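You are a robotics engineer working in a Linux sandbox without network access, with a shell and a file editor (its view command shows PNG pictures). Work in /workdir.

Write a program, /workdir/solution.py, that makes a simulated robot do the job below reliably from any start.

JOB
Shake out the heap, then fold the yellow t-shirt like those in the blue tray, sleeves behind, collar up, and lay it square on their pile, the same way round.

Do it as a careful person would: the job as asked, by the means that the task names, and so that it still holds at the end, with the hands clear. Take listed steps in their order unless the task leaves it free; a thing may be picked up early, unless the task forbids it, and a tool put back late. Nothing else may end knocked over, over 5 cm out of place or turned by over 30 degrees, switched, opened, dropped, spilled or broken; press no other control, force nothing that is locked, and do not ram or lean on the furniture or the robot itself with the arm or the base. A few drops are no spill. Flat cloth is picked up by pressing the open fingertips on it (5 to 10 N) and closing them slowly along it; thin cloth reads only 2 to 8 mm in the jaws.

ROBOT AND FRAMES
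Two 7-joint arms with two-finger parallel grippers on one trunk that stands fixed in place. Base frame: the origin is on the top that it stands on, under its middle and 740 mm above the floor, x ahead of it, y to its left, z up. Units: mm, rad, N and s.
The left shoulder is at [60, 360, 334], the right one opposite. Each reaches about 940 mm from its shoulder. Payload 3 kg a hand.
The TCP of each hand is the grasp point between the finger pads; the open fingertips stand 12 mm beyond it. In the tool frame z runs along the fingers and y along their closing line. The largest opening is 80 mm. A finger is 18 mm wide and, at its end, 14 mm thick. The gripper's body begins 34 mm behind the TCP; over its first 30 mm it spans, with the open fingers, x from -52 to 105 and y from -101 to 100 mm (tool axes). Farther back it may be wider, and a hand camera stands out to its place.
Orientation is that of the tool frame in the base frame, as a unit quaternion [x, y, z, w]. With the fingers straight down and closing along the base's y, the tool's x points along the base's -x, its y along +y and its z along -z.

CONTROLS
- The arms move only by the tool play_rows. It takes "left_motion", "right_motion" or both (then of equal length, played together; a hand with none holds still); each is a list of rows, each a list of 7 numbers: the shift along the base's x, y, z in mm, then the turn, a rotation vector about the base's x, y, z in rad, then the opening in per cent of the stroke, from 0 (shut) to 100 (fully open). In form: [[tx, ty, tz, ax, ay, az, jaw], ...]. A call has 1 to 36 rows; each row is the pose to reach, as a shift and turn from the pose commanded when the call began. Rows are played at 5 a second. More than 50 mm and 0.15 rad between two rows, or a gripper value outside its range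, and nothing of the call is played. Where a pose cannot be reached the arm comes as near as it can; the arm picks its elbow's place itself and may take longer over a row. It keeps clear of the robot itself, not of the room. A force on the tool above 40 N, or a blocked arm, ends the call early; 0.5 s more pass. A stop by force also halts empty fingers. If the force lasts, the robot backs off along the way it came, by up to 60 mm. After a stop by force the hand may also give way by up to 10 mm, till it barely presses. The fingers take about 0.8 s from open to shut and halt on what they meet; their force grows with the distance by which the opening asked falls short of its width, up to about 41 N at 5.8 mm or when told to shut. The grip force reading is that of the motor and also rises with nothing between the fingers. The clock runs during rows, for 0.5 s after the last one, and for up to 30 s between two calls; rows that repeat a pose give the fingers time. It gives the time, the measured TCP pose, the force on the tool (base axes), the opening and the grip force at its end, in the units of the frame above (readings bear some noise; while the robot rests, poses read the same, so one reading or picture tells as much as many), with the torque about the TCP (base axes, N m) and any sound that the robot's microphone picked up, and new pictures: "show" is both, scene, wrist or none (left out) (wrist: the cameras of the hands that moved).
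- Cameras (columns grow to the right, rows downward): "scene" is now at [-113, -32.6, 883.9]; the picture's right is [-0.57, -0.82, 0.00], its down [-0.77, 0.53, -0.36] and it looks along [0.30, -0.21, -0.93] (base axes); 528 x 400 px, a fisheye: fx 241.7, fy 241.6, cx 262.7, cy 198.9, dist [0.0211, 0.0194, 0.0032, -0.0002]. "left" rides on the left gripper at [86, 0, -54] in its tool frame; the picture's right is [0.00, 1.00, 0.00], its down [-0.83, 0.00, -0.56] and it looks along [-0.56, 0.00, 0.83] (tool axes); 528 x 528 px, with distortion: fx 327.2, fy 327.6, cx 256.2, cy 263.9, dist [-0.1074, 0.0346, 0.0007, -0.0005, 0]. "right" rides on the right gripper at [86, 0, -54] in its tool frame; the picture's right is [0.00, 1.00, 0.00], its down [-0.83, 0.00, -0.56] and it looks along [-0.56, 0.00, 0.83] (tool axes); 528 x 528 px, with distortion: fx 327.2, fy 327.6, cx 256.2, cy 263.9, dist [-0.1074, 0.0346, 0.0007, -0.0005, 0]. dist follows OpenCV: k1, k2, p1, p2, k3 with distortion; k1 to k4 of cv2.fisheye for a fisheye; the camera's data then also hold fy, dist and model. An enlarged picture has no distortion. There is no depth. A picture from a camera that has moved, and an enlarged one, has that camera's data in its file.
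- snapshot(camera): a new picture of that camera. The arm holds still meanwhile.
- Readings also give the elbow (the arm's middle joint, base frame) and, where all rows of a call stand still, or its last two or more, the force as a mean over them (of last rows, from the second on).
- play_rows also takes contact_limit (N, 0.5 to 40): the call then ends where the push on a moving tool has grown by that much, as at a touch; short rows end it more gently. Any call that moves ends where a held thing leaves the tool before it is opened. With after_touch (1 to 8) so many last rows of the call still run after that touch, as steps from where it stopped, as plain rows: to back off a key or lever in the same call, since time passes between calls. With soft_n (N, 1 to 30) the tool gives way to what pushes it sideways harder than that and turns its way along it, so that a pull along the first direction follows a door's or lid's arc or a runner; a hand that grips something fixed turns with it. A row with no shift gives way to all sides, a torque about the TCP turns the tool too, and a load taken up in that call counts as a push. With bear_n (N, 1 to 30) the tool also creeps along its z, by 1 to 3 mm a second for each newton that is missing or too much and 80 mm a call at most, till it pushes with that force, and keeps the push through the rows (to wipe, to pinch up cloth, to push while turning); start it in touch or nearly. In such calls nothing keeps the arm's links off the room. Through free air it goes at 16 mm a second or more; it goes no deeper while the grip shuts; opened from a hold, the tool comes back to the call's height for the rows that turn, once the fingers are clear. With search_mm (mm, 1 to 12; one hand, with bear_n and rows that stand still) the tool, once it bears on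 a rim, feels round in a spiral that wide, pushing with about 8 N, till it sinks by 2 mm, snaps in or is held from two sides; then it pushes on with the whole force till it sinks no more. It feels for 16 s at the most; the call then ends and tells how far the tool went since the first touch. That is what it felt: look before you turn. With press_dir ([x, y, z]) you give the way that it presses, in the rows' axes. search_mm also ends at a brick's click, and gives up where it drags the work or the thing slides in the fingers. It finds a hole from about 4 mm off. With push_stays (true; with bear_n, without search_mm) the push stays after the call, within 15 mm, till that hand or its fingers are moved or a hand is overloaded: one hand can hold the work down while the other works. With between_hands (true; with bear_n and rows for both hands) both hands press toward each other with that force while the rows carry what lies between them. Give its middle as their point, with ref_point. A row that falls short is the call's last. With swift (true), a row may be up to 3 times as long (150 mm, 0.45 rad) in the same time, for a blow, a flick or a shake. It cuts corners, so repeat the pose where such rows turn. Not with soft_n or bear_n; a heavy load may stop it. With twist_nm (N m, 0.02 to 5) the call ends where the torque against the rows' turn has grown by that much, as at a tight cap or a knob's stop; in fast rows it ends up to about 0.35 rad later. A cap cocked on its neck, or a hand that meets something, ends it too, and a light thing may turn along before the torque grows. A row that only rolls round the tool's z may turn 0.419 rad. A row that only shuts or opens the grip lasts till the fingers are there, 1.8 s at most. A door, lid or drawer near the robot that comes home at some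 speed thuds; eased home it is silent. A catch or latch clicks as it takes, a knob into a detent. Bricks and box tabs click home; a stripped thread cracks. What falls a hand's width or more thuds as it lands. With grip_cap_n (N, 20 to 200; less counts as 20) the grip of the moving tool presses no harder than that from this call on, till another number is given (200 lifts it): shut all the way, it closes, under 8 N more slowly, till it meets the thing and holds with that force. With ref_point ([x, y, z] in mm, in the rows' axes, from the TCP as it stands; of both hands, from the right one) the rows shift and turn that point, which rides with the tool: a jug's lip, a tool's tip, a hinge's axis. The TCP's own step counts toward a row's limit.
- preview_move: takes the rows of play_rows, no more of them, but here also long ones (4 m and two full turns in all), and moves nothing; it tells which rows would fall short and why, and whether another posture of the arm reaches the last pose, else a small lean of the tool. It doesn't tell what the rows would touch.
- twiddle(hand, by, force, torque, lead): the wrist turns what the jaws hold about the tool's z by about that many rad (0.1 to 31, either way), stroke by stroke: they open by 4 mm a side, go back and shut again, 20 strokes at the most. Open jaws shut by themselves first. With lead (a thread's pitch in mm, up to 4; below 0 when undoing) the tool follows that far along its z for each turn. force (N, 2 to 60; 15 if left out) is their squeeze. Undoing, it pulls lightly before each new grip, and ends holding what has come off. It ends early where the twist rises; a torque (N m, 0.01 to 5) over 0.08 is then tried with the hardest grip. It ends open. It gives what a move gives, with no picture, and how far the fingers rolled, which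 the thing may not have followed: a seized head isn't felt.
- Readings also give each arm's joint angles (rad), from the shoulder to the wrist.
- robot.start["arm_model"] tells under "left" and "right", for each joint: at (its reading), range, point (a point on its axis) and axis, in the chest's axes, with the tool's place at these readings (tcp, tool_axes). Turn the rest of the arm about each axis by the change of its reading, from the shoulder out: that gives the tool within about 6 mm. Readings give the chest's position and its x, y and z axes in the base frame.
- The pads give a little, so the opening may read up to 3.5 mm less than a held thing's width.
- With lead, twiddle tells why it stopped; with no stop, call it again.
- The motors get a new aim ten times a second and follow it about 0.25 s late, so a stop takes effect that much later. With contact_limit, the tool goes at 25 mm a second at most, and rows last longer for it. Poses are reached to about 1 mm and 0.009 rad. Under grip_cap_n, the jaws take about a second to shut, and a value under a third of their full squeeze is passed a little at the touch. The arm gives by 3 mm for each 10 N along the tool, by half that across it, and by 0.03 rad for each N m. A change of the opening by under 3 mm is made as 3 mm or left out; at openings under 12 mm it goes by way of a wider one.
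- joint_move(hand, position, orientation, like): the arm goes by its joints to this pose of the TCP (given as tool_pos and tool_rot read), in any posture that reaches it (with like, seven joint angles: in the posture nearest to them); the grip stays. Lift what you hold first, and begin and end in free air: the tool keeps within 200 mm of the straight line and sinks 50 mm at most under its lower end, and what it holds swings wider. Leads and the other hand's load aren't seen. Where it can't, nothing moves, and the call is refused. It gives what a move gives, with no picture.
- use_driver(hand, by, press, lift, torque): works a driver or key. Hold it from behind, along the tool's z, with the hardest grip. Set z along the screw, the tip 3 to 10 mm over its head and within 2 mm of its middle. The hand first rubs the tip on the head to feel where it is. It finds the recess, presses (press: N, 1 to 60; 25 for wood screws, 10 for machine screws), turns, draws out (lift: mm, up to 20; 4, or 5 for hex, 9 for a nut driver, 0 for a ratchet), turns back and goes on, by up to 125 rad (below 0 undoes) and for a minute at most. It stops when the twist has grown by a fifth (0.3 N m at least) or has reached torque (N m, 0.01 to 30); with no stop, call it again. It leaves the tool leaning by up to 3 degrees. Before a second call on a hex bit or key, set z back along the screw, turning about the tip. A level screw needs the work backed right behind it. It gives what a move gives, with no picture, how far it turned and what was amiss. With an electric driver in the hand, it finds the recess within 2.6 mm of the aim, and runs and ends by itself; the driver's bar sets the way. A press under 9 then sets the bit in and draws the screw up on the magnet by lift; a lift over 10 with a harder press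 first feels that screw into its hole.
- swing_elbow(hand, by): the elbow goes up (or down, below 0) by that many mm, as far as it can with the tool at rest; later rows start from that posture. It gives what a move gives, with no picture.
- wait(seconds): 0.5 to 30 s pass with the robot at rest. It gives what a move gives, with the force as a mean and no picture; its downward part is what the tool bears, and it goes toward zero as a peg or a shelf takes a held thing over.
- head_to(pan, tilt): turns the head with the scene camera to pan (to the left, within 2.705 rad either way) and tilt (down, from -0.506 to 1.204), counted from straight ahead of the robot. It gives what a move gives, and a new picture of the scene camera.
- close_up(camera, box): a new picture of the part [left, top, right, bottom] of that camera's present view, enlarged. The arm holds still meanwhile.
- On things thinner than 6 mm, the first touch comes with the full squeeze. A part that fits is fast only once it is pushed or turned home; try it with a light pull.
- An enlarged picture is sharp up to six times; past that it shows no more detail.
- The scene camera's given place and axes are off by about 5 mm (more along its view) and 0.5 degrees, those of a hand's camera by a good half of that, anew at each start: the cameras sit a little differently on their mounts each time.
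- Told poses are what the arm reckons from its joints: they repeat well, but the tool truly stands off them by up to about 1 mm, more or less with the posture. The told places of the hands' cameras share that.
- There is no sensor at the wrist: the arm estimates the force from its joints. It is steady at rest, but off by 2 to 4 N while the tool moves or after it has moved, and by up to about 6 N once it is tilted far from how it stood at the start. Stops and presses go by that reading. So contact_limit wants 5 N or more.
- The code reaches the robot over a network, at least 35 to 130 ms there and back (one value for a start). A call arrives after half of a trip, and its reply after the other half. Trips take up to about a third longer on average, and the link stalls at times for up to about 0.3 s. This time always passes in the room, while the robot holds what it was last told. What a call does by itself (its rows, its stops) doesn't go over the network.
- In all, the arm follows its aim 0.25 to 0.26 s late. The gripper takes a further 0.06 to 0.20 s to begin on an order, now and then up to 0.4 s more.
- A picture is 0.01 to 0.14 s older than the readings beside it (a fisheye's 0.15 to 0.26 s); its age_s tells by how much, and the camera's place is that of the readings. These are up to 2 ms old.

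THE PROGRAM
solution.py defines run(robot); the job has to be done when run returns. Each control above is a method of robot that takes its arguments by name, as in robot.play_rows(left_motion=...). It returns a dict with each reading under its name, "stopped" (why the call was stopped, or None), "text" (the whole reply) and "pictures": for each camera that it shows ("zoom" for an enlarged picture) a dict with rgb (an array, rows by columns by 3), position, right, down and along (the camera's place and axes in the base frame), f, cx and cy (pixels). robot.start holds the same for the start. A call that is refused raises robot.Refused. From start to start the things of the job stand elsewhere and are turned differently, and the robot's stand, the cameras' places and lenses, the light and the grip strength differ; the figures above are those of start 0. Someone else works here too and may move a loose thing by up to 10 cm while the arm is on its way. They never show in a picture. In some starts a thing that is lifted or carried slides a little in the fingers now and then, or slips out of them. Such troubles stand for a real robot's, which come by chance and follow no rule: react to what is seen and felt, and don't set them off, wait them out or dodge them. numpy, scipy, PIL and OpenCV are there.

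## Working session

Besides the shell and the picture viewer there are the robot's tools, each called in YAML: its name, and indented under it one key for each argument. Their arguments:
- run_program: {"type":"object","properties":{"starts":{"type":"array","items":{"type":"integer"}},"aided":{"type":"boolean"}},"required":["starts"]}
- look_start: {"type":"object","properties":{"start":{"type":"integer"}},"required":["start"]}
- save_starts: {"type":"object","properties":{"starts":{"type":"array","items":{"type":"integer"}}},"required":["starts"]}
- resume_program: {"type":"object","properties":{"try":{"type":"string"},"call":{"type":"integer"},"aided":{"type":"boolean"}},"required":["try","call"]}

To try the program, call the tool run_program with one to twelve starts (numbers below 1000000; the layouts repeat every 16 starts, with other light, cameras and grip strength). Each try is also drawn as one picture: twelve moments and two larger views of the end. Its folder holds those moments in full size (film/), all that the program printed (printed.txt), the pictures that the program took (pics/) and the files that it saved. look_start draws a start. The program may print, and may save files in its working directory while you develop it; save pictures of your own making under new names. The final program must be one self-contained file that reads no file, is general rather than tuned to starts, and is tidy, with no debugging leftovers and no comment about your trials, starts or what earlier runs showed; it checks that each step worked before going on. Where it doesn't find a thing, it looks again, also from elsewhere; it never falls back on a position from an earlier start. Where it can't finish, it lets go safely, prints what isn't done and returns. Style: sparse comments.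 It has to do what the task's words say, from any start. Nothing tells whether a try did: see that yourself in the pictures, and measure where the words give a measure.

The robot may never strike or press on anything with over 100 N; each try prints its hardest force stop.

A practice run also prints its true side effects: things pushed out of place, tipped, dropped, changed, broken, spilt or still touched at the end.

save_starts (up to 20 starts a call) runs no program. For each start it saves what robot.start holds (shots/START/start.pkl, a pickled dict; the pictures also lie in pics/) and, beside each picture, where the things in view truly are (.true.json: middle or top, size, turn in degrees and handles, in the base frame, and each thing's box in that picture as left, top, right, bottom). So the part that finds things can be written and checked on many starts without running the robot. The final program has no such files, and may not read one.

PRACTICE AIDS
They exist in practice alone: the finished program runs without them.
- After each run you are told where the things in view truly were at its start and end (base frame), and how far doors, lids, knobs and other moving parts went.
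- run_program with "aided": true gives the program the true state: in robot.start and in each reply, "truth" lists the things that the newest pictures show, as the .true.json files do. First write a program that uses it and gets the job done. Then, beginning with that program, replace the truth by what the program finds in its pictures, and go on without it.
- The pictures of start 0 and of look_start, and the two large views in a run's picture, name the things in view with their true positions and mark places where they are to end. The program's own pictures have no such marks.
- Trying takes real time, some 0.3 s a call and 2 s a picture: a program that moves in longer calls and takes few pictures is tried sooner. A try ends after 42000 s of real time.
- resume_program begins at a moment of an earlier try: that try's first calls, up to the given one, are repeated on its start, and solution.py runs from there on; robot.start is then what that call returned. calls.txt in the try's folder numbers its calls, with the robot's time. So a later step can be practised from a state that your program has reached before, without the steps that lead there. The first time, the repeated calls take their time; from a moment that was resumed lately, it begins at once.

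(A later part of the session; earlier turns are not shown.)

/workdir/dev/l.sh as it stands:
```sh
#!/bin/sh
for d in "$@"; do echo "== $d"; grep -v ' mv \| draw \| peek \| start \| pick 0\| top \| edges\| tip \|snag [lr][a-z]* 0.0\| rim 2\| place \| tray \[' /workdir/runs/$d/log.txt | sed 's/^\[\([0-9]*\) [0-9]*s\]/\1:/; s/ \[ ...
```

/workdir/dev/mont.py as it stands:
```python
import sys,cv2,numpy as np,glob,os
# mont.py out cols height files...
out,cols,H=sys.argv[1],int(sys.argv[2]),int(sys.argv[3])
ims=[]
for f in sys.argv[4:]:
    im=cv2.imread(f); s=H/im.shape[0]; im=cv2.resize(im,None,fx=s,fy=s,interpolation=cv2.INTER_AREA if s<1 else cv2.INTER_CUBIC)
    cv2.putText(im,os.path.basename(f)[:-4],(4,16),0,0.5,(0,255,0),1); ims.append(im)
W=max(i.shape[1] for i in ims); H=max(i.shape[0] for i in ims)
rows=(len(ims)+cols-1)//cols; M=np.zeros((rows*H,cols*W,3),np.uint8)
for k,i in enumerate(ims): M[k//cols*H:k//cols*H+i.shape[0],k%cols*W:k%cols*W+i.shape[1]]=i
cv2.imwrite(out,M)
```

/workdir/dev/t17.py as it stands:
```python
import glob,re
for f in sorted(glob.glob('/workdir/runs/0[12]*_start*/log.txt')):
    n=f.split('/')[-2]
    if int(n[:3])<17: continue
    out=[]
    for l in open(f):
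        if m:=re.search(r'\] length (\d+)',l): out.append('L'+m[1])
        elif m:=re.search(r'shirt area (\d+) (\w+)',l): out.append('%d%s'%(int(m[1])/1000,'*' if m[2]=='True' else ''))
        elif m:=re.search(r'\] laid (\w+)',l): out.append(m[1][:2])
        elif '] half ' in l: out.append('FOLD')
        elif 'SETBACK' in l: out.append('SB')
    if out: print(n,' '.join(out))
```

run_program:
  starts: [95,96,97,98,99,101,102,105,106,107,109,110]
  aided: true

```text
start 95: the program ran to its end; ended at 349 s after 234 calls; force stops 1, the hardest at 50 N; side effects: none; picture: runs/028_start95/film.png
truly, at the start (base frame, mm): yellow t-shirt middle [189.0, 78.0, 31.0], its own corners (two of the hem, then the upper outer ends) [[179.0, 120.0, 2.0], [220.0, 78.0, 1.0], [278.0, 53.0, 1.0], [129.0, 77.0, 1.0]], the middle of its top edge [224.0, 32.0, 22.0], 20% lying open; folded yellow t-shirt middle [531.0, 117.0, 35.0], turned 42.0 degrees; folded yellow t-shirt middle [524.0, 124.0, 14.0], turned 39.0 degrees; shirt tray middle [529.0, 111.0, 6.0], turned 41.0 degrees
truly, at the end (base frame, mm): yellow t-shirt middle [525.0, 87.0, 59.0], its own corners (two of the hem, then the upper outer ends) [[447.0, 121.0, 56.0], [525.0, 171.0, 55.0], [513.0, 141.0, 52.0], [492.0, 92.0, 57.0]], the middle of its top edge [442.0, 171.0, 47.0], 31% lying open
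Trying again: stopped in row 4 (right hand): the force on the tool passed its limit at 50 N (the readings are from after the stop); the commanded pose is now the measured one

start 96: the program ran to its end; ended at 334 s after 234 calls; force stops 0; side effects: none; picture: runs/028_start96/film.png
truly, at the start (base frame, mm): yellow t-shirt middle [271.0, 30.0, 31.0], its own corners (two of the hem, then the upper outer ends) [[269.0, 74.0, 2.0], [302.0, 24.0, 1.0], [354.0, -11.0, 1.0], [212.0, 40.0, 1.0]], the middle of its top edge [297.0, -21.0, 22.0], 20% lying open; folded yellow t-shirt middle [550.0, 160.0, 35.0], turned 47.0 degrees; folded yellow t-shirt middle [539.0, 163.0, 14.0], turned 45.0 degrees; shirt tray middle [549.0, 154.0, 6.0], turned 46.0 degrees
truly, at the end (base frame, mm): yellow t-shirt middle [559.0, 163.0, 57.0], its own corners (two of the hem, then the upper outer ends) [[471.0, 178.0, 54.0], [525.0, 241.0, 54.0], [505.0, 185.0, 51.0], [521.0, 221.0, 62.0]], the middle of its top edge [467.0, 239.0, 47.0], 30% lying open; folded yellow t-shirt middle [550.0, 166.0, 35.0], turned 47.0 degrees; folded yellow t-shirt middle [540.0, 170.0, 14.0], turned 44.0 degrees; shirt tray middle [549.0, 161.0, 6.0], turned 45.0 degrees

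start 97: the program ran to its end; ended at 312 s after 220 calls; force stops 0; side effects: none; picture: runs/028_start97/film.png
truly, at the start (base frame, mm): yellow t-shirt middle [397.0, -196.0, 31.0], its own corners (two of the hem, then the upper outer ends) [[435.0, -176.0, 2.0], [404.0, -226.0, 1.0], [393.0, -288.0, 1.0], [381.0, -138.0, 1.0]], the middle of its top edge [361.0, -241.0, 22.0], 20% lying open; folded yellow t-shirt middle [479.0, -511.0, 35.0], turned -43.0 degrees; folded yellow t-shirt middle [483.0, -500.0, 14.0], turned -45.0 degrees; shirt tray middle [474.0, -510.0, 6.0], turned -44.0 degrees
truly, at the end (base frame, mm): yellow t-shirt middle [461.0, -516.0, 58.0], its own corners (two of the hem, then the upper outer ends) [[487.0, -453.0, 56.0], [561.0, -515.0, 56.0], [489.0, -474.0, 50.0], [502.0, -472.0, 74.0]], the middle of its top edge [551.0, -434.0, 47.0], 31% lying open; folded yellow t-shirt middle [476.0, -511.0, 35.0], turned -43.0 degrees; folded yellow t-shirt middle [479.0, -500.0, 14.0], turned -45.0 degrees; shirt tray middle [470.0, -510.0, 6.0], turned -44.0 degrees
Trying again: stopped in row 4 (left hand): the arm was blocked (arm near the other arm); the commanded pose is now the measured one

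start 98: the program ran to its end; ended at 621 s after 415 calls; force stops 1, the hardest at 40 N; side effects: shirt is still touched; picture: runs/028_start98/film.png
truly, at the start (base frame, mm): yellow t-shirt middle [454.0, 375.0, 31.0], its own corners (two of the hem, then the upper outer ends) [[444.0, 417.0, 2.0], [485.0, 374.0, 1.0], [542.0, 348.0, 1.0], [394.0, 374.0, 1.0]], the middle of its top edge [488.0, 328.0, 22.0], 20% lying open
truly, at the end (base frame, mm): yellow t-shirt middle [433.0, 120.0, 8.0], its own corners (two of the hem, then the upper outer ends) [[580.0, 301.0, 16.0], [618.0, 246.0, 16.0], [396.0, 8.0, 9.0], [338.0, 111.0, 15.0]], the middle of its top edge [285.0, -16.0, 2.0], 53% lying open
quit

start 99: the program ran to its end; ended at 370 s after 251 calls; force stops 1, the hardest at 40 N; side effects: none; picture: runs/028_start99/film.png
truly, at the start (base frame, mm): yellow t-shirt middle [345.0, -93.0, 31.0], its own corners (two of the hem, then the upper outer ends) [[388.0, -84.0, 2.0], [344.0, -124.0, 1.0], [316.0, -181.0, 1.0], [346.0, -33.0, 1.0]], the middle of its top edge [298.0, -127.0, 22.0], 20% lying open; folded yellow t-shirt middle [410.0, -444.0, 35.0], turned -44.0 degrees; folded yellow t-shirt middle [414.0, -434.0, 14.0], turned -46.0 degrees; shirt tray middle [405.0, -443.0, 6.0], turned -45.0 degrees
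truly, at the end (base frame, mm): yellow t-shirt middle [399.0, -460.0, 60.0], its own corners (two of the hem, then the upper outer ends) [[443.0, -392.0, 50.0], [462.0, -445.0, 61.0], [457.0, -516.0, 59.0], [426.0, -437.0, 62.0]], the middle of its top edge [492.0, -387.0, 47.0], 28% lying open; folded yellow t-shirt middle [413.0, -437.0, 35.0], turned -42.0 degrees; folded yellow t-shirt middle [416.0, -426.0, 14.0], turned -45.0 degrees; shirt tray middle [405.0, -443.0, 6.0], turned -45.0 degrees

start 101: the program ran to its end; ended at 362 s after 252 calls; force stops 1, the hardest at 40 N; side effects: none; picture: runs/028_start101/film.png
truly, at the start (base frame, mm): yellow t-shirt middle [490.0, 325.0, 31.0], its own corners (two of the hem, then the upper outer ends) [[498.0, 367.0, 2.0], [518.0, 311.0, 1.0], [559.0, 264.0, 1.0], [435.0, 349.0, 1.0]], the middle of its top edge [503.0, 268.0, 22.0], 20% lying open
truly, at the end (base frame, mm): yellow t-shirt middle [372.0, 17.0, 12.0], its own corners (two of the hem, then the upper outer ends) [[620.0, -38.0, 12.0], [392.0, 112.0, 2.0], [207.0, 92.0, 14.0], [287.0, -155.0, 14.0]], the middle of its top edge [320.0, 85.0, 20.0], 51% lying open; folded yellow t-shirt middle [797.0, 389.0, 35.0], turned 47.0 degrees
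quit

start 102: the program ran to its end; ended at 419 s after 295 calls; force stops 0; side effects: shirt is still touched; picture: runs/028_start102/film.png
truly, at the start (base frame, mm): yellow t-shirt middle [515.0, 283.0, 31.0], its own corners (two of the hem, then the upper outer ends) [[529.0, 324.0, 2.0], [541.0, 266.0, 1.0], [577.0, 214.0, 1.0], [464.0, 314.0, 1.0]], the middle of its top edge [521.0, 225.0, 22.0], 20% lying open
truly, at the end (base frame, mm): yellow t-shirt middle [250.0, -60.0, 287.0], its own corners (two of the hem, then the upper outer ends) [[363.0, -202.0, 483.0], [331.0, -256.0, 206.0], [154.0, -90.0, 44.0], [197.0, 92.0, 476.0]], the middle of its top edge [143.0, 81.0, 231.0], 23% lying open
quit

start 105: the program ran to its end; ended at 320 s after 212 calls; force stops 0; side effects: none; picture: runs/028_start105/film.png
truly, at the start (base frame, mm): yellow t-shirt middle [519.0, 374.0, 31.0], its own corners (two of the hem, then the upper outer ends) [[520.0, 418.0, 2.0], [548.0, 365.0, 1.0], [597.0, 325.0, 1.0], [460.0, 390.0, 1.0]], the middle of its top edge [540.0, 320.0, 22.0], 20% lying open
truly, at the end (base frame, mm): yellow t-shirt middle [846.0, 420.0, 59.0], its own corners (two of the hem, then the upper outer ends) [[756.0, 422.0, 54.0], [817.0, 490.0, 52.0], [829.0, 457.0, 51.0], [818.0, 470.0, 71.0]], the middle of its top edge [760.0, 505.0, 47.0], 30% lying open

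start 106: the program ran to its end; ended at 290 s after 200 calls; force stops 0; side effects: none; picture: runs/028_start106/film.png
truly, at the start (base frame, mm): yellow t-shirt middle [364.0, 270.0, 31.0], its own corners (two of the hem, then the upper outer ends) [[325.0, 289.0, 2.0], [385.0, 294.0, 1.0], [441.0, 322.0, 1.0], [327.0, 223.0, 1.0]], the middle of its top edge [422.0, 267.0, 22.0], 20% lying open; folded yellow t-shirt middle [509.0, 543.0, 35.0], turned 93.0 degrees; folded yellow t-shirt middle [497.0, 537.0, 14.0], turned 91.0 degrees; shirt tray middle [512.0, 538.0, 6.0], turned 92.0 degrees
truly, at the end (base frame, mm): yellow t-shirt middle [510.0, 535.0, 59.0], its own corners (two of the hem, then the upper outer ends) [[425.0, 487.0, 55.0], [422.0, 560.0, 57.0], [497.0, 559.0, 52.0], [495.0, 507.0, 59.0]], the middle of its top edge [396.0, 528.0, 47.0], 28% lying open; folded yellow t-shirt middle [507.0, 541.0, 35.0], turned 93.0 degrees; folded yellow t-shirt middle [495.0, 535.0, 14.0], turned 91.0 degrees; shirt tray middle [510.0, 537.0, 6.0], turned 92.0 degrees
Trying again: a pose was out of reach

start 107: the program ran to its end; ended at 515 s after 369 calls; force stops 1, the hardest at 40 N; side effects: none; picture: runs/028_start107/film.png
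truly, at the start (base frame, mm): yellow t-shirt middle [345.0, -105.0, 31.0], its own corners (two of the hem, then the upper outer ends) [[389.0, -104.0, 2.0], [338.0, -135.0, 1.0], [301.0, -186.0, 1.0], [357.0, -46.0, 1.0]], the middle of its top edge [293.0, -129.0, 22.0], 20% lying open; folded yellow t-shirt middle [392.0, -452.0, 35.0], turned -44.0 degrees; folded yellow t-shirt middle [396.0, -442.0, 14.0], turned -46.0 degrees; shirt tray middle [387.0, -450.0, 6.0], turned -45.0 degrees
truly, at the end (base frame, mm): yellow t-shirt middle [383.0, -466.0, 60.0], its own corners (two of the hem, then the upper outer ends) [[375.0, -383.0, 56.0], [472.0, -480.0, 58.0], [407.0, -467.0, 53.0], [368.0, -431.0, 63.0]], the middle of its top edge [468.0, -390.0, 47.0], 27% lying open; folded yellow t-shirt middle [387.0, -451.0, 35.0], turned -44.0 degrees; folded yellow t-shirt middle [392.0, -441.0, 14.0], turned -46.0 degrees; shirt tray middle [382.0, -450.0, 6.0], turned -45.0 degrees
Trying again: a pose was out of reach

start 109: the program ran to its end; ended at 417 s after 286 calls; force stops 0; side effects: none; picture: runs/028_start109/film.png
truly, at the start (base frame, mm): yellow t-shirt middle [348.0, 249.0, 31.0], its own corners (two of the hem, then the upper outer ends) [[314.0, 275.0, 2.0], [373.0, 268.0, 1.0], [433.0, 285.0, 1.0], [302.0, 210.0, 1.0]], the middle of its top edge [405.0, 236.0, 22.0], 20% lying open; folded yellow t-shirt middle [525.0, 535.0, 35.0], turned 89.0 degrees; folded yellow t-shirt middle [515.0, 533.0, 14.0], turned 87.0 degrees; shirt tray middle [528.0, 531.0, 6.0], turned 88.0 degrees
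truly, at the end (base frame, mm): yellow t-shirt middle [477.0, 4.0, 8.0], its own corners (two of the hem, then the upper outer ends) [[702.0, 44.0, 15.0], [700.0, -53.0, 20.0], [379.0, 38.0, 33.0], [384.0, 13.0, 11.0]], the middle of its top edge [286.0, 6.0, 2.0], 51% lying open
Trying again: a pose was out of reach
quit

start 110: the program ran to its end; ended at 325 s after 234 calls; force stops 0; side effects: none; picture: runs/028_start110/film.png
truly, at the start (base frame, mm): yellow t-shirt middle [377.0, 376.0, 31.0], its own corners (two of the hem, then the upper outer ends) [[348.0, 409.0, 2.0], [405.0, 390.0, 1.0], [468.0, 394.0, 1.0], [324.0, 348.0, 1.0]], the middle of its top edge [429.0, 352.0, 22.0], 20% lying open; folded yellow t-shirt middle [421.0, 648.0, 35.0], turned 93.0 degrees; folded yellow t-shirt middle [410.0, 643.0, 14.0], turned 90.0 degrees; shirt tray middle [424.0, 644.0, 6.0], turned 91.0 degrees
truly, at the end (base frame, mm): yellow t-shirt middle [427.0, 630.0, 58.0], its own corners (two of the hem, then the upper outer ends) [[349.0, 605.0, 60.0], [354.0, 677.0, 60.0], [389.0, 672.0, 53.0], [412.0, 580.0, 54.0]], the middle of its top edge [310.0, 611.0, 47.0], 30% lying open; folded yellow t-shirt middle [417.0, 645.0, 35.0], turned 93.0 degrees
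```

```bash
cd /workdir; ls runs | grep 028 | tr '\n' ' '; echo; for s in 95 96 97 98 99 101 102 105 106 107 109 110; do f=runs/028_start$s/log.txt; echo "== $s L$((s%16))"; grep "\] strip\|\] parcel\|FINAL\|TRUE\|SETBACK\|REJ\|\] move\|FORCING\|square" $f | sed 's/^\[\([0-9]*\) [0-9]*s\]/\1:/; s/ at \[.*//; s/ piles.*//; s/final height [0-9.]* //; s/ hull.*//; s/the force on the tool passed.*/FORCE/; s/\.0//g' | cut -c1-140 | tr '\n' '|' | tr -s ' '; echo; done; python3 dev/t17.py | grep "^028"
```

```text
028_start101 028_start102 028_start105 028_start106 028_start107 028_start109 028_start110 028_start95 028_start96 028_start97 028_start98 028_start99 
== 95 L15
31: tray [ 392. -140.] 130 [230. 288.] moved [ 5. -1.] -1.1|42: tray [ 281. -241.] 130 [229. 288.] moved [2. 0.] -0.5|115: SETBACK stopped in row 4 (right hand): FORCE|149: strip [196. 425.] 0.91|160: tray [ 297. -242.] 138 [230. 289.] moved [ 11. -12.] 7.8|162: parcel [199. 239.] 0.85 [ -5. -24.]|165: move park [500. 230.] 135|179: tray [ 297. -243.] 138 [230. 288.] moved [-1. -0.] 0.2|181: parcel [200. 238.] 0.93 [ -4. -19.]|182: move slide [440. -70.] 138|193: tray [440. -72.] 139 [230. 288.] moved [-2. -1.] 0.4|195: parcel [201. 238.] 0.92 [ -4. -19.]|198: move lay [440. -72.] 139|213: tray [440. -72.] 139 [227. 288.] moved [1. 0.] 0.1|227: tray [518. 108.] 132 [227. 287.] moved [-8. 5.] 1.2|229: tray [518. 107.] 132 [227. 288.] moved [-0. -1.] 0.1|231: TRUE centre [ -0. -13.] corners [[-101, -104], [76, -127], [105, 90], [-97, 102]] neck [ 9. 104.] top 83|231: FINAL beyond [[4, 11], [13, 0]] off [ 2. -2.] skew -6|234: square True|
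== 96 L0
28: tray [ 441. -165.] 135 [232. 293.] moved [ 5. -0.] -0.6|39: tray [ 316. -272.] 135 [231. 291.] moved [3. 6.] -0.6|139: strip [183. 434.] 0.94|151: tray [ 317. -272.] 135 [232. 291.] moved [ 0. -1.] -0|154: parcel [194. 216.] 0.9 [ 6. -12.]|157: move park [530. 200.] -43|169: tray [ 317. -272.] 135 [232. 291.] moved [ 0. -0.] 0|171: parcel [197. 230.] 0.89 [ 11. -25.]|172: move slide [ 470. -130.] 45|184: tray [ 468. -124.] 46 [232. 293.] moved [-6. 3.] 0.5|186: parcel [197. 230.] 0.89 [ 10. -24.]|189: move lay [ 468. -124.] 46|205: tray [ 468. -123.] 45 [231. 293.] moved [-0. 0.] -0.1|227: tray [549. 164.] 135 [226. 285.] moved [5. 5.] -0.6|229: tray [549. 164.] 135 [226. 286.] moved [-0. 0.] 0|231: TRUE centre [ 4. -9.] corners [[-74, -112], [96, -103], [104, 108], [-108, 80]] neck [ -3. 110.] top 78|231: FINAL beyond [[13, 2], [11, 9]] off [-3. 6.] skew 5|234: square True|
== 97 L1
99: strip [189. 438.] 0.95|118: SETBACK stopped in row 4 (left hand): the arm was blocked (arm near the other arm); the commanded pose is now the measured one|129: tray [ 471. -508.] 46 [232. 293.] moved [0. 0.] 0|134: parcel [190. 234.] 0.91 [ 9. -21.]|135: move slide [ 500. -220.] 16|147: tray [ 497. -226.] 15 [232. 292.] moved [ 5. -4.] -0.7|150: parcel [190. 234.] 0.91 [ 8. -21.]|161: move park [440. 110.] 90|175: tray [ 498. -226.] 15 [232. 293.] moved [0. 0.] 0.1|178: parcel [194. 234.] 0.9 [ 2. -20.]|185: move lay [ 498. -226.] 15|201: tray [ 498. -226.] 16 [232. 292.] moved [-0. 0.] 0.1|213: tray [ 468. -508.] 46 [232. 293.] moved [-2. -3.] 0|215: tray [ 468. -508.] 46 [232. 292.] moved [0. 0.] -0|217: TRUE centre [ -8. -14.] corners [[-93, -118], [76, -112], [109, 86], [-106, 92]] neck [ 2. 107.] top 80|217: FINAL beyond [[10, 7], [15, 5]] off [-4. 1.] skew -6|220: square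 True|
== 98 L2
160: strip [186. 448.] 0.95|200: REJECTED strip|408: strip [189. 450.] 0.93|
== 99 L3
163: strip [185. 440.] 0.92|176: tray [ 408. -447.] 45 [227. 287.] moved [-0. -0.] 0|179: parcel [186. 220.] 0.92 [ 4. -17.]|182: move park [560. 80.] 135|194: tray [ 408. -447.] 45 [227. 287.] moved [ 0. -0.] 0|196: parcel [185. 228.] 0.92 [ 4. -20.]|197: move slide [ 410. -100.] 120|210: tray [ 412. -101.] 119 [231. 288.] moved [ 1. -2.] -0.4|213: parcel [185. 229.] 0.92 [ 2. -20.]|217: move lay [ 412. -101.] 119|232: tray [ 411. -102.] 119 [227. 287.] moved [-2. 0.] 0.1|243: tray [ 409. -447.] 45 [227. 286.] moved [0. 1.] 0.2|245: tray [ 409. -447.] 45 [228. 286.] moved [-0. 0.] 0|247: TRUE centre [ 5. -26.] corners [[-88, -118], [81, -132], [99, 83], [-83, 90]] neck [25. 90.] top 83|247: FINAL beyond [[-3, 7], [4, -4]] off [ 3. -3.] skew -7|250: square True|
== 101 L5
107: strip [183. 438.] 0.96|117: tray [804. 387.] 135 [225. 284.] moved [-1. 0.] -0.3|119: parcel [200. 216.] 0.93 [ 2. -32.]|120: move slide [560. 320.] 150|131: tray [561. 331.] 148 [225. 284.] moved [10. 5.] -1.7|133: parcel [199. 216.] 0.93 [ 2. -33.]|137: move lay [561. 331.] 148|152: tray [561. 331.] 148 [224. 283.] moved [-0. 0.] 0.1|164: tray [794. 384.] 136 [225. 284.] moved [-9. 5.] 1.3|166: tray [794. 384.] 136 [225. 284.] moved [-0. -1.] -0.3|168: TRUE centre [6. 1.] corners [[-84, -101], [100, -89], [113, 95], [-106, 82]] neck [-14. 110.] top 80|168: FINAL beyond [[11, -9], [18, 5]] off [1. 9.] skew 3|172: square True|172: DONE, FORCING TAKE-OFF|
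== 102 L6
149: strip [192. 435.] 0.95|159: tray [829. 351.] 136 [227. 286.] moved [-0. -0.] 0|161: parcel [195. 228.] 0.92 [ 1. -26.]|162: move slide [650. 260.] 136|173: tray [650. 266.] 136 [227. 287.] moved [5. 4.] -0.8|175: parcel [195. 228.] 0.92 [ 1. -27.]|179: move lay [650. 266.] 136|194: tray [650. 266.] 136 [226. 286.] moved [-0. 0.] 0.1|206: tray [826. 351.] 136 [227. 286.] moved [-2. 2.] 0.1|208: tray [826. 352.] 137 [227. 286.] moved [0. 0.] 0.1|210: TRUE centre [-1. -1.] corners [[-97, -96], [88, -100], [97, 102], [-98, 95]] neck [ -7. 114.] top 79|210: FINAL beyond [[12, -9], [10, 6]] off [-3. 10.] skew -1|214: square True|214: DONE, FORCING TAKE-OFF|
== 105 L9
126: strip [181. 441.] 0.91|138: tray [835. 421.] 132 [231. 291.] moved [ 0. -0.] 0|140: parcel [193. 217.] 0.89 [ 7. -16.]|144: move park [440. 50.] 113|157: tray [835. 422.] 131 [231. 291.] moved [0. 0.] -0.1|159: parcel [196. 241.] 0.9 [ 6. -21.]|160: move slide [650. 260.] 131|172: tray [650. 259.] 131 [230. 291.] moved [-1. -1.] -0.3|174: parcel [197. 241.] 0.9 [ 6. -21.]|178: move lay [650. 259.] 131|193: tray [650. 259.] 131 [230. 291.] moved [-0. 0.] -0|205: tray [836. 421.] 132 [230. 291.] moved [ 1. -1.] 0.5|207: tray [836. 421.] 132 [230. 291.] moved [0. 0.] 0.1|209: TRUE centre [ 4. -12.] corners [[-83, -112], [88, -115], [107, 99], [-95, 95]] neck [ -1. 109.] top 82|209: FINAL beyond [[0, 8], [16, 5]] off [1. 3.] skew 1|212: square True|
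== 106 L10
15: SETBACK a pose was out of reach|132: strip [186. 437.] 0.95|144: tray [511. 537.] -178 [227. 287.] moved [ 0. -0.] -0.1|147: parcel [186. 226.] 0.92 [ 9. -24.]|148: move slide [560. 290.] 152|159: tray [559. 296.] 151 [227. 287.] moved [5. 4.] 359.2|162: parcel [185. 226.] 0.92 [ 4. -25.]|166: move lay [559. 296.] 151|181: tray [558. 297.] 151 [228. 287.] moved [0. 1.] 0|192: tray [508. 535.] -178 [227. 287.] moved [-1. 2.] 0.2|194: tray [508. 536.] -178 [227. 287.] moved [0. 0.] -360.1|196: TRUE centre [-6. -3.] corners [[-92, -99], [84, -101], [80, 107], [-90, 106]] neck [ -7. 112.] top 81|196: FINAL beyond [[4, -7], [-4, 5]] off [-5. 10.] skew -2|199: square True|
== 107 L11
107: strip [193. 444.] 0.93|119: tray [ 385. -454.] 45 [229. 289.] moved [-1. -0.] 0|122: parcel [200. 228.] 0.89 [ -0. -35.]|125: move park [380. 110.] -108|144: SETBACK a pose was out of reach|155: tray [ 385. -455.] 45 [229. 289.] moved [ 0. -0.] 0|160: parcel [209. 229.] 0.87 [-11. -34.]|160: REJECTED parcel|260: strip [183. 430.] 0.9|290: tray [ 385. -455.] 45 [229. 289.] moved [0. 0.] -0.1|293: parcel [186. 222.] 0.9 [ 5. -21.]|297: move park [470. 140.] -22|311: tray [ 385. -455.] 45 [229. 289.] moved [-0. 0.] 0|313: parcel [188. 224.] 0.91 [ 6. -20.]|314: move slide [ 440. -160.] 30|326: tray [ 441. -161.] 31 [229. 290.] moved [2. 1.] 0.5|328: parcel [187. 228.] 0.9 [ 4. -21.]|333: move lay [ 441. -161.] 31|349: tray [ 441. -161.] 31 [229. 288.] moved [ 0. -0.] -0.1|361: tray [ 381. -454.] 46 [229. 289.] moved [-4. -3.] 0.2|363: tray [ 381. -453.] 46 [229. 289.] moved [-1. 0.] 0|365: TRUE centre [ 8. -14.] corners [[-81, -91], [88, -114], [102, 89], [-88, 93]] neck [ 16. 100.] top 84|365: FINAL beyond [[-9, 4], [13, 0]] off [ 9. -4.] skew -2|368: square True|
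== 109 L13
18: SETBACK a pose was out of reach|142: strip [182. 440.] 0.94|153: tray [528. 529.] 178 [229. 290.] moved [-1. -0.] -0|156: parcel [187. 212.] 0.91 [ -0. -22.]|157: move slide [590. 290.] 148|168: tray [587. 292.] 148 [230. 290.] moved [0. 3.] 0.4|171: parcel [187. 212.] 0.91 [ -0. -22.]|174: move lay [587. 292.] 148|189: tray [587. 292.] 149 [229. 290.] moved [-0. 0.] 0|200: tray [523. 526.] 180 [229. 289.] moved [-3. 5.] 1.7|202: tray [523. 526.] -180 [228. 289.] moved [ 0. -0.] 0.2|204: TRUE centre [-1. -0.] corners [[-85, -102], [91, -94], [88, 106], [-105, 91]] neck [ 3. 116.] top 80|204: FINAL beyond [[6, -9], [8, 10]] off [-1. 4.] skew -3|207: square True|207: DONE, FORCING TAKE-OFF|
== 110 L14
167: strip [189. 438.] 0.96|179: tray [420. 642.] -178 [227. 286.] moved [0. 0.] 360|182: parcel [195. 239.] 0.89 [-16. -20.]|183: move slide [560. 320.] 152|195: tray [555. 324.] 151 [227. 287.] moved [2. 6.] -0|197: parcel [196. 240.] 0.89 [-15. -22.]|200: move lay [555. 324.] 151|214: tray [555. 324.] 151 [227. 286.] moved [ 0. -0.] -0|226: tray [415. 638.] -178 [227. 286.] moved [-4. 5.] 0.8|228: tray [415. 638.] -178 [227. 286.] moved [ 0. -0.] 0.1|230: TRUE centre [-16. -9.] corners [[-98, -109], [74, -110], [75, 108], [-105, 102]] neck [-28. 109.] top 79|230: FINAL beyond [[16, 2], [-9, 8]] off [-7. 4.] skew 1|234: square True|
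028_start101 27 L445 80* si 90 he 143 FOLD L336 L367 L409 L384 54* si 72*
028_start102 27 L439 72 si 121* si 121* si 126* he 136 FOLD L412 L395 L447 59* si 107
028_start105 28 L442 73* si 119* he 135 sh 145 FOLD
028_start106 29 SB 23 L432 83 sh 132 he 140 FOLD
028_start107 28 L424 80 si 101* he 146 FOLD SB 41* L477 99 sh 146 he 137 FOLD
028_start109 26 SB 20 L405 L405 L419 69 si 99* he 142 FOLD L424 101* sh 141 FOLD
028_start110 30 L421 67* si 82* si 89* si 139 sh 137 he 144 FOLD
028_start95 28 L405 L450 103 sh 141 SB 137 FOLD
028_start96 28 L447 82 si 115 sh 142 FOLD
028_start97 28 L417 56 si 133 sh 144 FOLD SB
028_start98 28 L422 59* si 82* si 129 sh 132 si 136* he 143 FOLD 78 L408 L414 49 si 115 sh 101 L452 111 sh 148 sh 145 he 145 FOLD
028_start99 28 L408 L415 46* si 73* si 76* si 131 he 138 FOLD
```

```bash
cd /workdir; python3 dev/mont.py view/m.png 6 250 $(for s in 95 96 97 99 101 102 105 106 107 109 110; do ls runs/028_start$s/d*_final.png | head -1; done); python3 dev/mont.py view/m2.png 6 250 $(for s in 95 96 97 99 101 102 105 106 107 109 110; do ls runs/028_start$s/d*_final.png | sed -n 2p; done)
```

```text
(no output)
```

View /workdir/view/m.png

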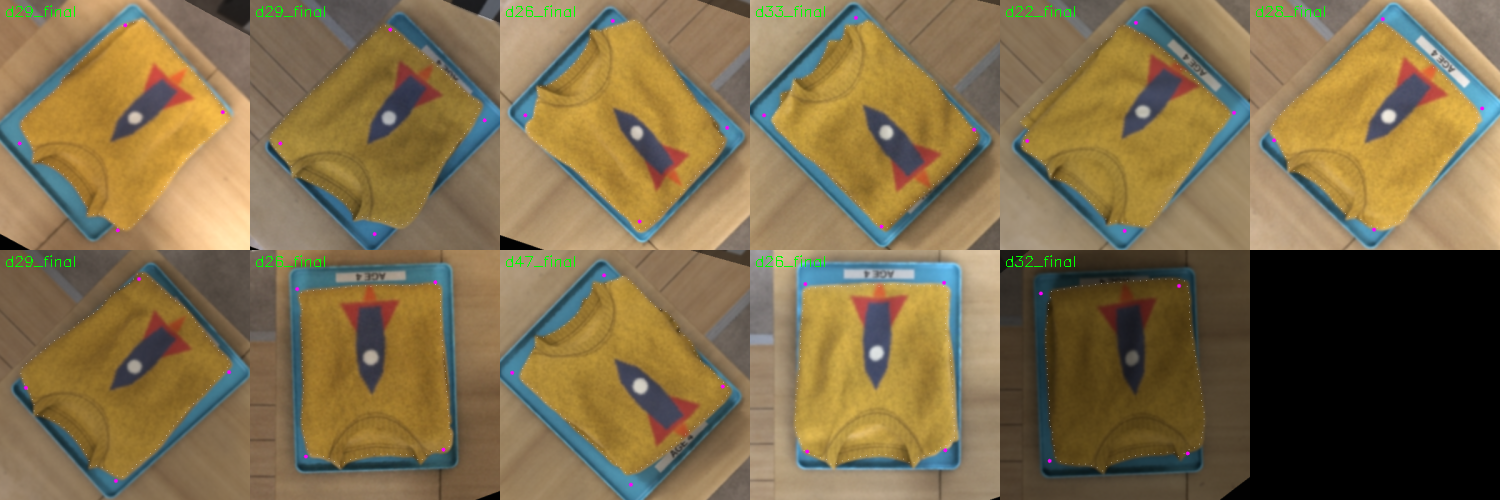

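View /workdir/view/m2.png

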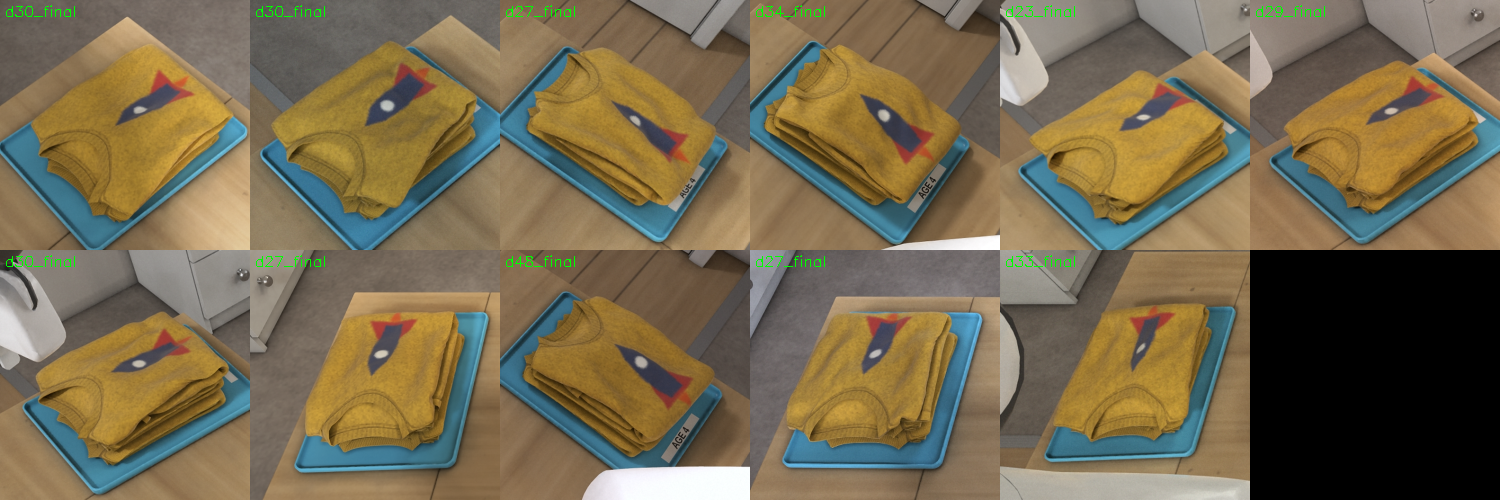

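```bash
cd /workdir; show(){ grep -B$2 "SETBACK" runs/028_start$1/log.txt | grep -v "draw\|peek" | sed 's/ e([^)]*)//g; s/, /,/g; s/out of reach,approached as far as the arm can: //' | cut -c1-${3:-210}; echo; }; show 106 6; show 109 7; show 107 16; show 97 5; show 95 8
```

```text
[10 13s] set NONE of 0
[12 16s]   mv 52 l [521,398,381] F[1,0,0] g80.0 q[-0.2,-0.3,0.1,2.2,0.0,1.2,-0.6] r [366,273,152] F[0,-1,-1] g48.0 q[0.9,0.7,0.2,1.6,-0.2,0.9,-0.9]
[13 16s] set 0 of 4 False
[14 18s]   mv 144 r [366,275,62] F[-2,-2,1] g5.8 q[0.9,0.8,0.2,1.5,-0.2,0.8,-0.8]
[15 23s]   TEXT play_rows None right hand row 5 (row 5: the arm would meet the other arm; short by 89.0 mm and 0.035 rad)
[15 23s]   mv 301 l [520,401,380] F[2,-1,1] g80.0 q[1.2,-0.8,-1.1,2.2,-0.7,1.4,-0.1] r [366,275,411] F[0,-2,-1] g5.8 q[0.9,0.4,0.3,1.4,-0.1,1.2,-0.9]
[15 23s] SETBACK a pose was out of reach

[12 16s] set NONE of 0
[14 18s]   mv 60 l [521,399,380] F[-4,0,-1] g80.0 q[0.2,-0.3,-0.3,2.3,-0.1,1.2,-0.5] r [352,251,151] F[-1,1,0] g48.1 q[0.7,0.7,0.5,1.7,-0.4,0.9,-0.7]
[15 21s]   mv 68 r [351,252,152] F[0,1,0] g48.1 q[1.1,0.6,0.0,1.7,-0.0,0.8,-1.0]
[16 21s] set 0 of 4 False
[17 24s]   mv 178 r [351,252,62] F[0,0,2] g4.3 q[1.1,0.8,0.0,1.7,-0.0,0.7,-0.9]
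[18 27s]   TEXT play_rows None right hand row 5 (row 5: the arm would meet the other arm; short by 83.0 mm and 0.017 rad)
[18 27s]   mv 323 l [519,402,380] F[-2,-2,1] g80.0 q[1.1,-0.7,-1.0,2.2,-0.6,1.3,-0.2] r [351,252,416] F[-1,0,0] g4.3 q[1.1,0.3,0.1,1.4,-0.0,1.3,-1.0]
[18 27s] SETBACK a pose was out of reach

[137 201s]   TEXT play_rows None left hand row 1 (row 1: the arm would meet the robot's body; short by 36.0 mm and 0.0 rad)
[137 201s]   mv 4318 l [333,217,76] F[1,0,0] g58.0 q[-1.5,-0.1,1.8,3.1,-0.5,-0.1,0.6] r [483,175,125] F[0,0,0] g57.5 q[0.6,0.7,0.3,1.6,-0.1,0.9,-1.9]
[138 202s]   TEXT play_rows None left hand row 1 (row 1: the arm would meet the robot's body; short by 36.0 mm and 0.0 rad)
[138 202s]   mv 4320 l [333,217,76] F[1,0,0] g58.0 q[-1.5,-0.1,1.8,3.1,-0.5,-0.1,0.6] r [484,175,132] F[0,0,-1] g57.5 q[0.6,0.7,0.3,1.6,-0.1,0.9,-1.9]
[139 203s]   TEXT play_rows None left hand row 1 (row 1: the arm would meet the robot's body; short by 36.0 mm and 0.0 rad)
[139 203s]   mv 4322 l [333,217,76] F[1,0,0] g58.0 q[-1.5,-0.1,1.8,3.1,-0.5,-0.1,0.6] r [483,175,136] F[-1,1,-1] g57.5 q[0.6,0.7,0.3,1.6,-0.1,0.9,-1.9]
[140 204s]   TEXT play_rows None left hand row 1 (row 1: the arm would meet the robot's body; short by 36.0 mm and 0.0 rad)
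[140 204s]   mv 4325 l [333,217,76] F[1,0,-1] g58.0 q[-1.5,-0.1,1.8,3.1,-0.5,-0.1,0.6] r [483,174,138] F[-1,1,0] g57.5 q[0.6,0.7,0.3,1.6,-0.1,0.9,-1.9]
[141 204s]   TEXT play_rows None left hand row 1 (row 1: the arm would meet the robot's body; short by 36.0 mm and 0.0 rad)
[141 204s]   mv 4327 l [333,217,76] F[2,0,0] g58.0 q[-1.5,-0.1,1.8,3.1,-0.5,-0.1,0.6] r [483,175,139] F[-1,0,0] g57.5 q[0.6,0.7,0.3,1.6,-0.1,0.9,-1.9]
[142 205s]   TEXT play_rows None left hand row 1 (row 1: the arm would meet the robot's body; short by 36.0 mm and 0.0 rad)
[142 205s]   mv 4330 l [333,217,76] F[1,0,-1] g58.0 q[-1.5,-0.1,1.8,3.1,-0.5,-0.1,0.6] r [483,175,139] F[-1,0,0] g57.5 q[0.6,0.7,0.3,1.6,-0.1,0.9,-1.9]
[143 206s]   TEXT play_rows None left hand row 1 (row 1: the arm would meet the robot's body; short by 36.0 mm and 0.0 rad)
[143 206s]   mv 4332 l [333,217,76] F[1,0,-1] g58.0 q[-1.5,-0.1,1.8,3.1,-0.5,-0.1,0.6] r [484,175,140] F[-1,1,0] g57.5 q[0.6,0.7,0.3,1.6,-0.1,0.9,-1.9]
[144 207s]   TEXT play_rows None left hand row 1 (row 1: the arm would meet the robot's body; short by 36.0 mm and 0.0 rad)
[144 207s]   mv 4334 l [333,217,76] F[1,0,0] g58.0 q[-1.5,-0.1,1.8,3.1,-0.5,-0.1,0.6] r [483,174,140] F[-1,0,0] g57.5 q[0.6,0.7,0.3,1.6,-0.1,0.9,-1.9]
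[144 207s] SETBACK a pose was out of reach

[116 163s]   mv 3513 l [387,-212,20] F[-2,0,-1] g3.5 q[0.9,0.8,0.2,1.7,-0.7,0.7,1.7] r [528,-197,22] F[0,-1,1] g2.8 q[0.5,0.5,-0.2,2.2,0.4,0.7,-3.3]
[116 163s] gaps [3.5,2.8]
[117 168s]   mv 3692 l [321,178,32] F[-2,0,0] g3.5 q[1.6,0.4,-0.9,2.9,-0.7,-0.1,1.6] r [452,210,32] F[0,0,0] g2.7 q[1.0,1.0,-0.1,1.4,0.2,1.0,-2.5]
[118 171s]   TEXT play_rows stopped in row 4 (left hand): the arm was blocked (arm near the other arm); the commanded pose is now the measured one 
[118 171s]   mv 3816 l [320,182,32] F[-2,3,-2] g40.5 q[1.6,0.4,-1.0,2.9,-0.9,-0.2,1.8] r [452,215,33] F[2,0,2] g39.6 q[1.0,1.0,-0.1,1.3,0.2,1.0,-2.5]
[118 171s] SETBACK stopped in row 4 (left hand): the arm was blocked (arm near the other arm); the commanded pose is now the measured one

[111 168s]   mv 3058 l [210,36,18] F[1,1,0] g37.6 q[0.6,0.4,0.4,2.7,-0.6,0.4,0.7] r [399,-168,24] F[-6,-3,26] g35.4 q[0.4,0.3,0.1,2.7,0.3,0.0,-2.0]
[112 170s]   mv 3139 l [222,44,16] F[1,0,4] g6.5 q[0.6,0.4,0.4,2.7,-0.6,0.4,0.7] r [410,-158,25] F[-3,-2,6] g5.5 q[0.4,0.4,0.1,2.7,0.3,0.0,-2.0]
[113 172s]   mv 3178 l [222,45,21] F[0,0,-1] g2.8 q[0.5,0.4,0.5,2.7,-0.6,0.4,0.7] r [410,-157,30] F[-2,0,0] g0.0 q[0.4,0.3,0.1,2.7,0.2,0.1,-2.0]
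[113 172s] gaps [2.8,0.0]
[113 172s] MISSED ['right']
[114 173s]   mv 3199 r [410,-158,56] F[0,0,1] g0.0 q[0.5,0.2,0.1,2.7,0.2,0.1,-2.0]
[115 174s]   TEXT play_rows stopped in row 4 (right hand): the force on the tool passed its limit at 50 N (the readings are from after the stop); the commanded pose is now the measured one 
[115 174s]   mv 3240 r [409,-160,58] F[-1,0,1] g42.4 q[0.5,0.2,0.0,2.7,0.2,0.2,-2.0]
[115 174s] SETBACK stopped in row 4 (right hand): the force on the tool passed its limit at 50 N (the readings are from after the stop); the commanded pose is now the measured one
```

```bash
cd /workdir; N=120 W=125 dev/l.sh 028_start98
```

```text
== 028_start98
77: A 129836 False match 0.60 short 21 sleeves 202 yoke 0.65/0.73 ['2.2/302', '5.8/335']|77: grips ['shoulders 0.7', 'hem 6.9', 'side 19.4']|80: set 0 of 6 False|83: gaps [2.3, 3.1]|85: face 0|93: laid shoulders|96: A 132060 False match 0.66 short 57 sleeves 181 yoke 0.59/0.83 ['1.4/308', '6.0/260']|96: grips ['side 13.6', 'side 14.2', 'hem 15.4']|99: set 0 of 6 False|102: gaps [3.1, 2.9]|111: laid side|113: A 136768 True match 0.68 short 37 sleeves 203 yoke 0.44/0.59 ['0.7/303', '6.0/266']|113: grips ['hem 8.6', 'side 15.0', 'side 15.1', 'side 16.1']|118: set 0 of 8 False|120: TEXT play_rows stopped in row 8 (left hand): FORCE|121: gaps [2.3, 3.4]|123: face 0|131: laid hem|135: A 143088 False match 0.71 short 4 sleeves 201 yoke 0.76/0.95 ['1.3/315', '5.4/366']|135: effort 0 slide 0|136: effort 12042 slide 0|141: set 0 of 2 False|144: gaps [2.3, 3.4]|150: half -15.0 0.0 2.0 intact 2.0 v -440.0 5.0 [ 2. -2.] 1|150: effort 0 slide 0|153: set 0 of 2 False|156: gaps [2.6, 3.4]|160: strip [186. 448.] 0.95|160: profile [(-90, 94), (-88, 93), (-91, 91), (-93, 92), (-93, 90), (-90, 84)] v -445 1|160: effort 24674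 slide 90|164: PV l (row 17: the arm would meet the other arm; short by 5.0 mm and 0.0 rad; another posture of the arm reaches the la|165: PV l (row 17: the arm would meet the other arm; short by 23.0 mm and 0.0 rad; another posture of the arm reaches the l|166: PV l (row 19: the arm would meet the other arm; short by 32.0 mm and 0.0 rad; another posture of the arm reaches the l|167: PV l (row 15: the arm would meet the other arm; short by 4.0 mm and 0.0 rad; another posture of the arm reaches the la|168: PV l (row 9: the arm can't take that pose from this posture; short by 6.0 mm and 0.0 rad; another posture of the arm r|169: PV l (row 12: the arm would meet the other arm; short by 2.0 mm and 0.908 rad; another posture of the arm reaches the |175: PV l (row 17: the arm would meet the other arm; short by 11.0 mm and 0.0 rad; another posture of the arm reaches the l|181: PV l (row 17: the arm would meet the other arm; short by 25.0 mm and 0.0 rad; another posture of the arm reaches the l|187: PV l (row 19: the arm would meet the other arm; short by 36.0 mm and 0.0 rad; another posture of the arm reaches the l|193: PV r (row 20: the arm is stretched; short by 20.0 mm and 0.0 rad; no clear posture reaches the last pose from here; it|193: set NONE of 6|194: PV r (row 9: the arm is stretched; short by 11.0 mm and 0.0 rad; no clear posture reaches the last pose from here)|195: PV r (row 9: the arm is stretched; short by 11.0 mm and 0.0 rad; no clear posture reaches the last pose from here)|198: PV r (row 15: the arm is stretched; short by 22.0 mm and 0.052 rad; no clear posture reaches the last pose from here)|200: PV r (row 15: the arm is stretched; short by 20.0 mm and 0.052 rad; no clear posture reaches the last pose from here)|200: set NONE of 2|200: REJECTED strip|200: A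 78964 False None yoke 0.37/0.54 []|200: grips []|200: set NONE of 0|203: set 0 of 6 False|206: gaps [3.9]|220: length 408|228: length 414|240: A 49892 False None yoke 0.43/0.53 ['6.9/349', '17.4/209']|240: grips ['side 11.3', 'side 21.8']|244: set 0 of 4 False|247: gaps [2.6, 4.4]|256: laid side|260: A 115672 False match 0.50 short 85 sleeves 236 yoke 0.66/0.80 ['0.5/306', '3.6/318']|260: grips ['shoulders 1.6', 'hem 5.2', 'hem 7.7', 'side 19.3']|263: set 0 of 8 False|266: gaps [1.8, 2.9]|268: face 0|276: laid shoulders|279: A 101676 False match 0.58 short 139 sleeves 164 yoke 0.41/0.60 ['0.6/318', '4.3/334']|279: grips ['hem 6.6', 'hem 8.6', 'side 11.5', 'side 11.8']|279: set NONE of 0|282: set 0 of 5 False|285: gaps [3.1]|299: length 452|310: A 111304 False match 0.34 short 39 sleeves 172 yoke 0.83/0.89 ['8.0/343', '9.4/254']|310: grips ['shoulders 2.6', 'side 12.0', 'side 13.4', 'side 14.4']|314: set 0 of 8 False|317: gaps [2.3, 2.9]|319: face 0|327: laid shoulders|330: A 148164 False match 0.89 short 6 sleeves 245 yoke 0.82/0.85 ['1.6/302', '6.4/330']|330: effort 8875 slide 0|331: effort 28697 slide 0|332: PV l (row 17: joint 4 at its end (1 is at the shoulder); short by 6.0 mm and 0.0 rad; another posture of the arm reach|333: PV l (row 11: the arm would meet the other arm; short by 6.0 mm and 0.052 rad; another posture of the arm reaches the |337: PV l (row 4: joint 4 at its end (1 is at the shoulder); short by 6.0 mm and 0.0 rad; another posture of the arm reache|339: PV l (row 22: the arm would meet the other arm; short by 10.0 mm and 0.07 rad; another posture of the arm reaches the |339: set NONE of 2|339: grips ['shoulders 12.7', 'hem 12.7', 'side 14.9', 'side 16.1']|342: set 0 of 8 False|345: gaps [3.4, 3.1]|347: face 3068|355: laid shoulders|357: A 145260 False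 match 0.92 short 9 sleeves 249 yoke 0.75/0.83 ['0.2/319', '5.9/319']|357: effort 471 slide 0|358: effort 36518 slide 0|359: PV r (row 12: the arm would meet the robot's body; short by 41.0 mm and 0.0 rad; another posture of the arm reaches th|360: PV l (row 9: the arm would meet the other arm; short by 20.0 mm and 0.052 rad; another posture of the arm reaches the |363: PV r (row 19: the arm would meet the robot's body; short by 42.0 mm and 0.0 rad; no clear posture reaches the last pos|365: PV l (row 22: the arm would meet the other arm; short by 15.0 mm and 0.035 rad; another posture of the arm reaches the|365: set NONE of 2|365: grips ['hem 2.4', 'side 10.0', 'shoulders 13.8', 'side 13.9']|368: set 0 of 8 False|370: TEXT play_rows stopped in row 8 (right hand): the held thing left the tool; the commanded pose is now the measured one|371: gaps [2.9, 2.6]|373: face 0|381: laid hem|384: A 145004 False match 0.74 short 1 sleeves 195 yoke 0.73/0.89 ['0.2/318', '5.6/264']|384: effort 0 slide 0|385: effort 9055 slide 0|390: set 0 of 2 False|393: gaps [2.3, 3.6]|398: half -11.0 2.0 5.0 intact 1.0 v -445.0 7.0 [ 2. -1.] 1|398: effort 0 slide 0|401: set 0 of 2 False|404: gaps [2.9, 3.4]|408: strip [189. 450.] 0.93|408: profile [(-85, 87), (-86, 89), (-89, 89), (-92, 94), (-95, 94), (-95, 92)] v -445 6|408: effort 26766 slide 90|409: PV l (row 24: the arm would meet the other arm; short by 39.0 mm and 0.0 rad; another posture of the arm reaches the l|410: PV l (row 22: the arm would meet the other arm; short by 5.0 mm and 0.0 rad; another posture of the arm reaches the la|414: set 2 of 6 False|415: QUIT|
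```

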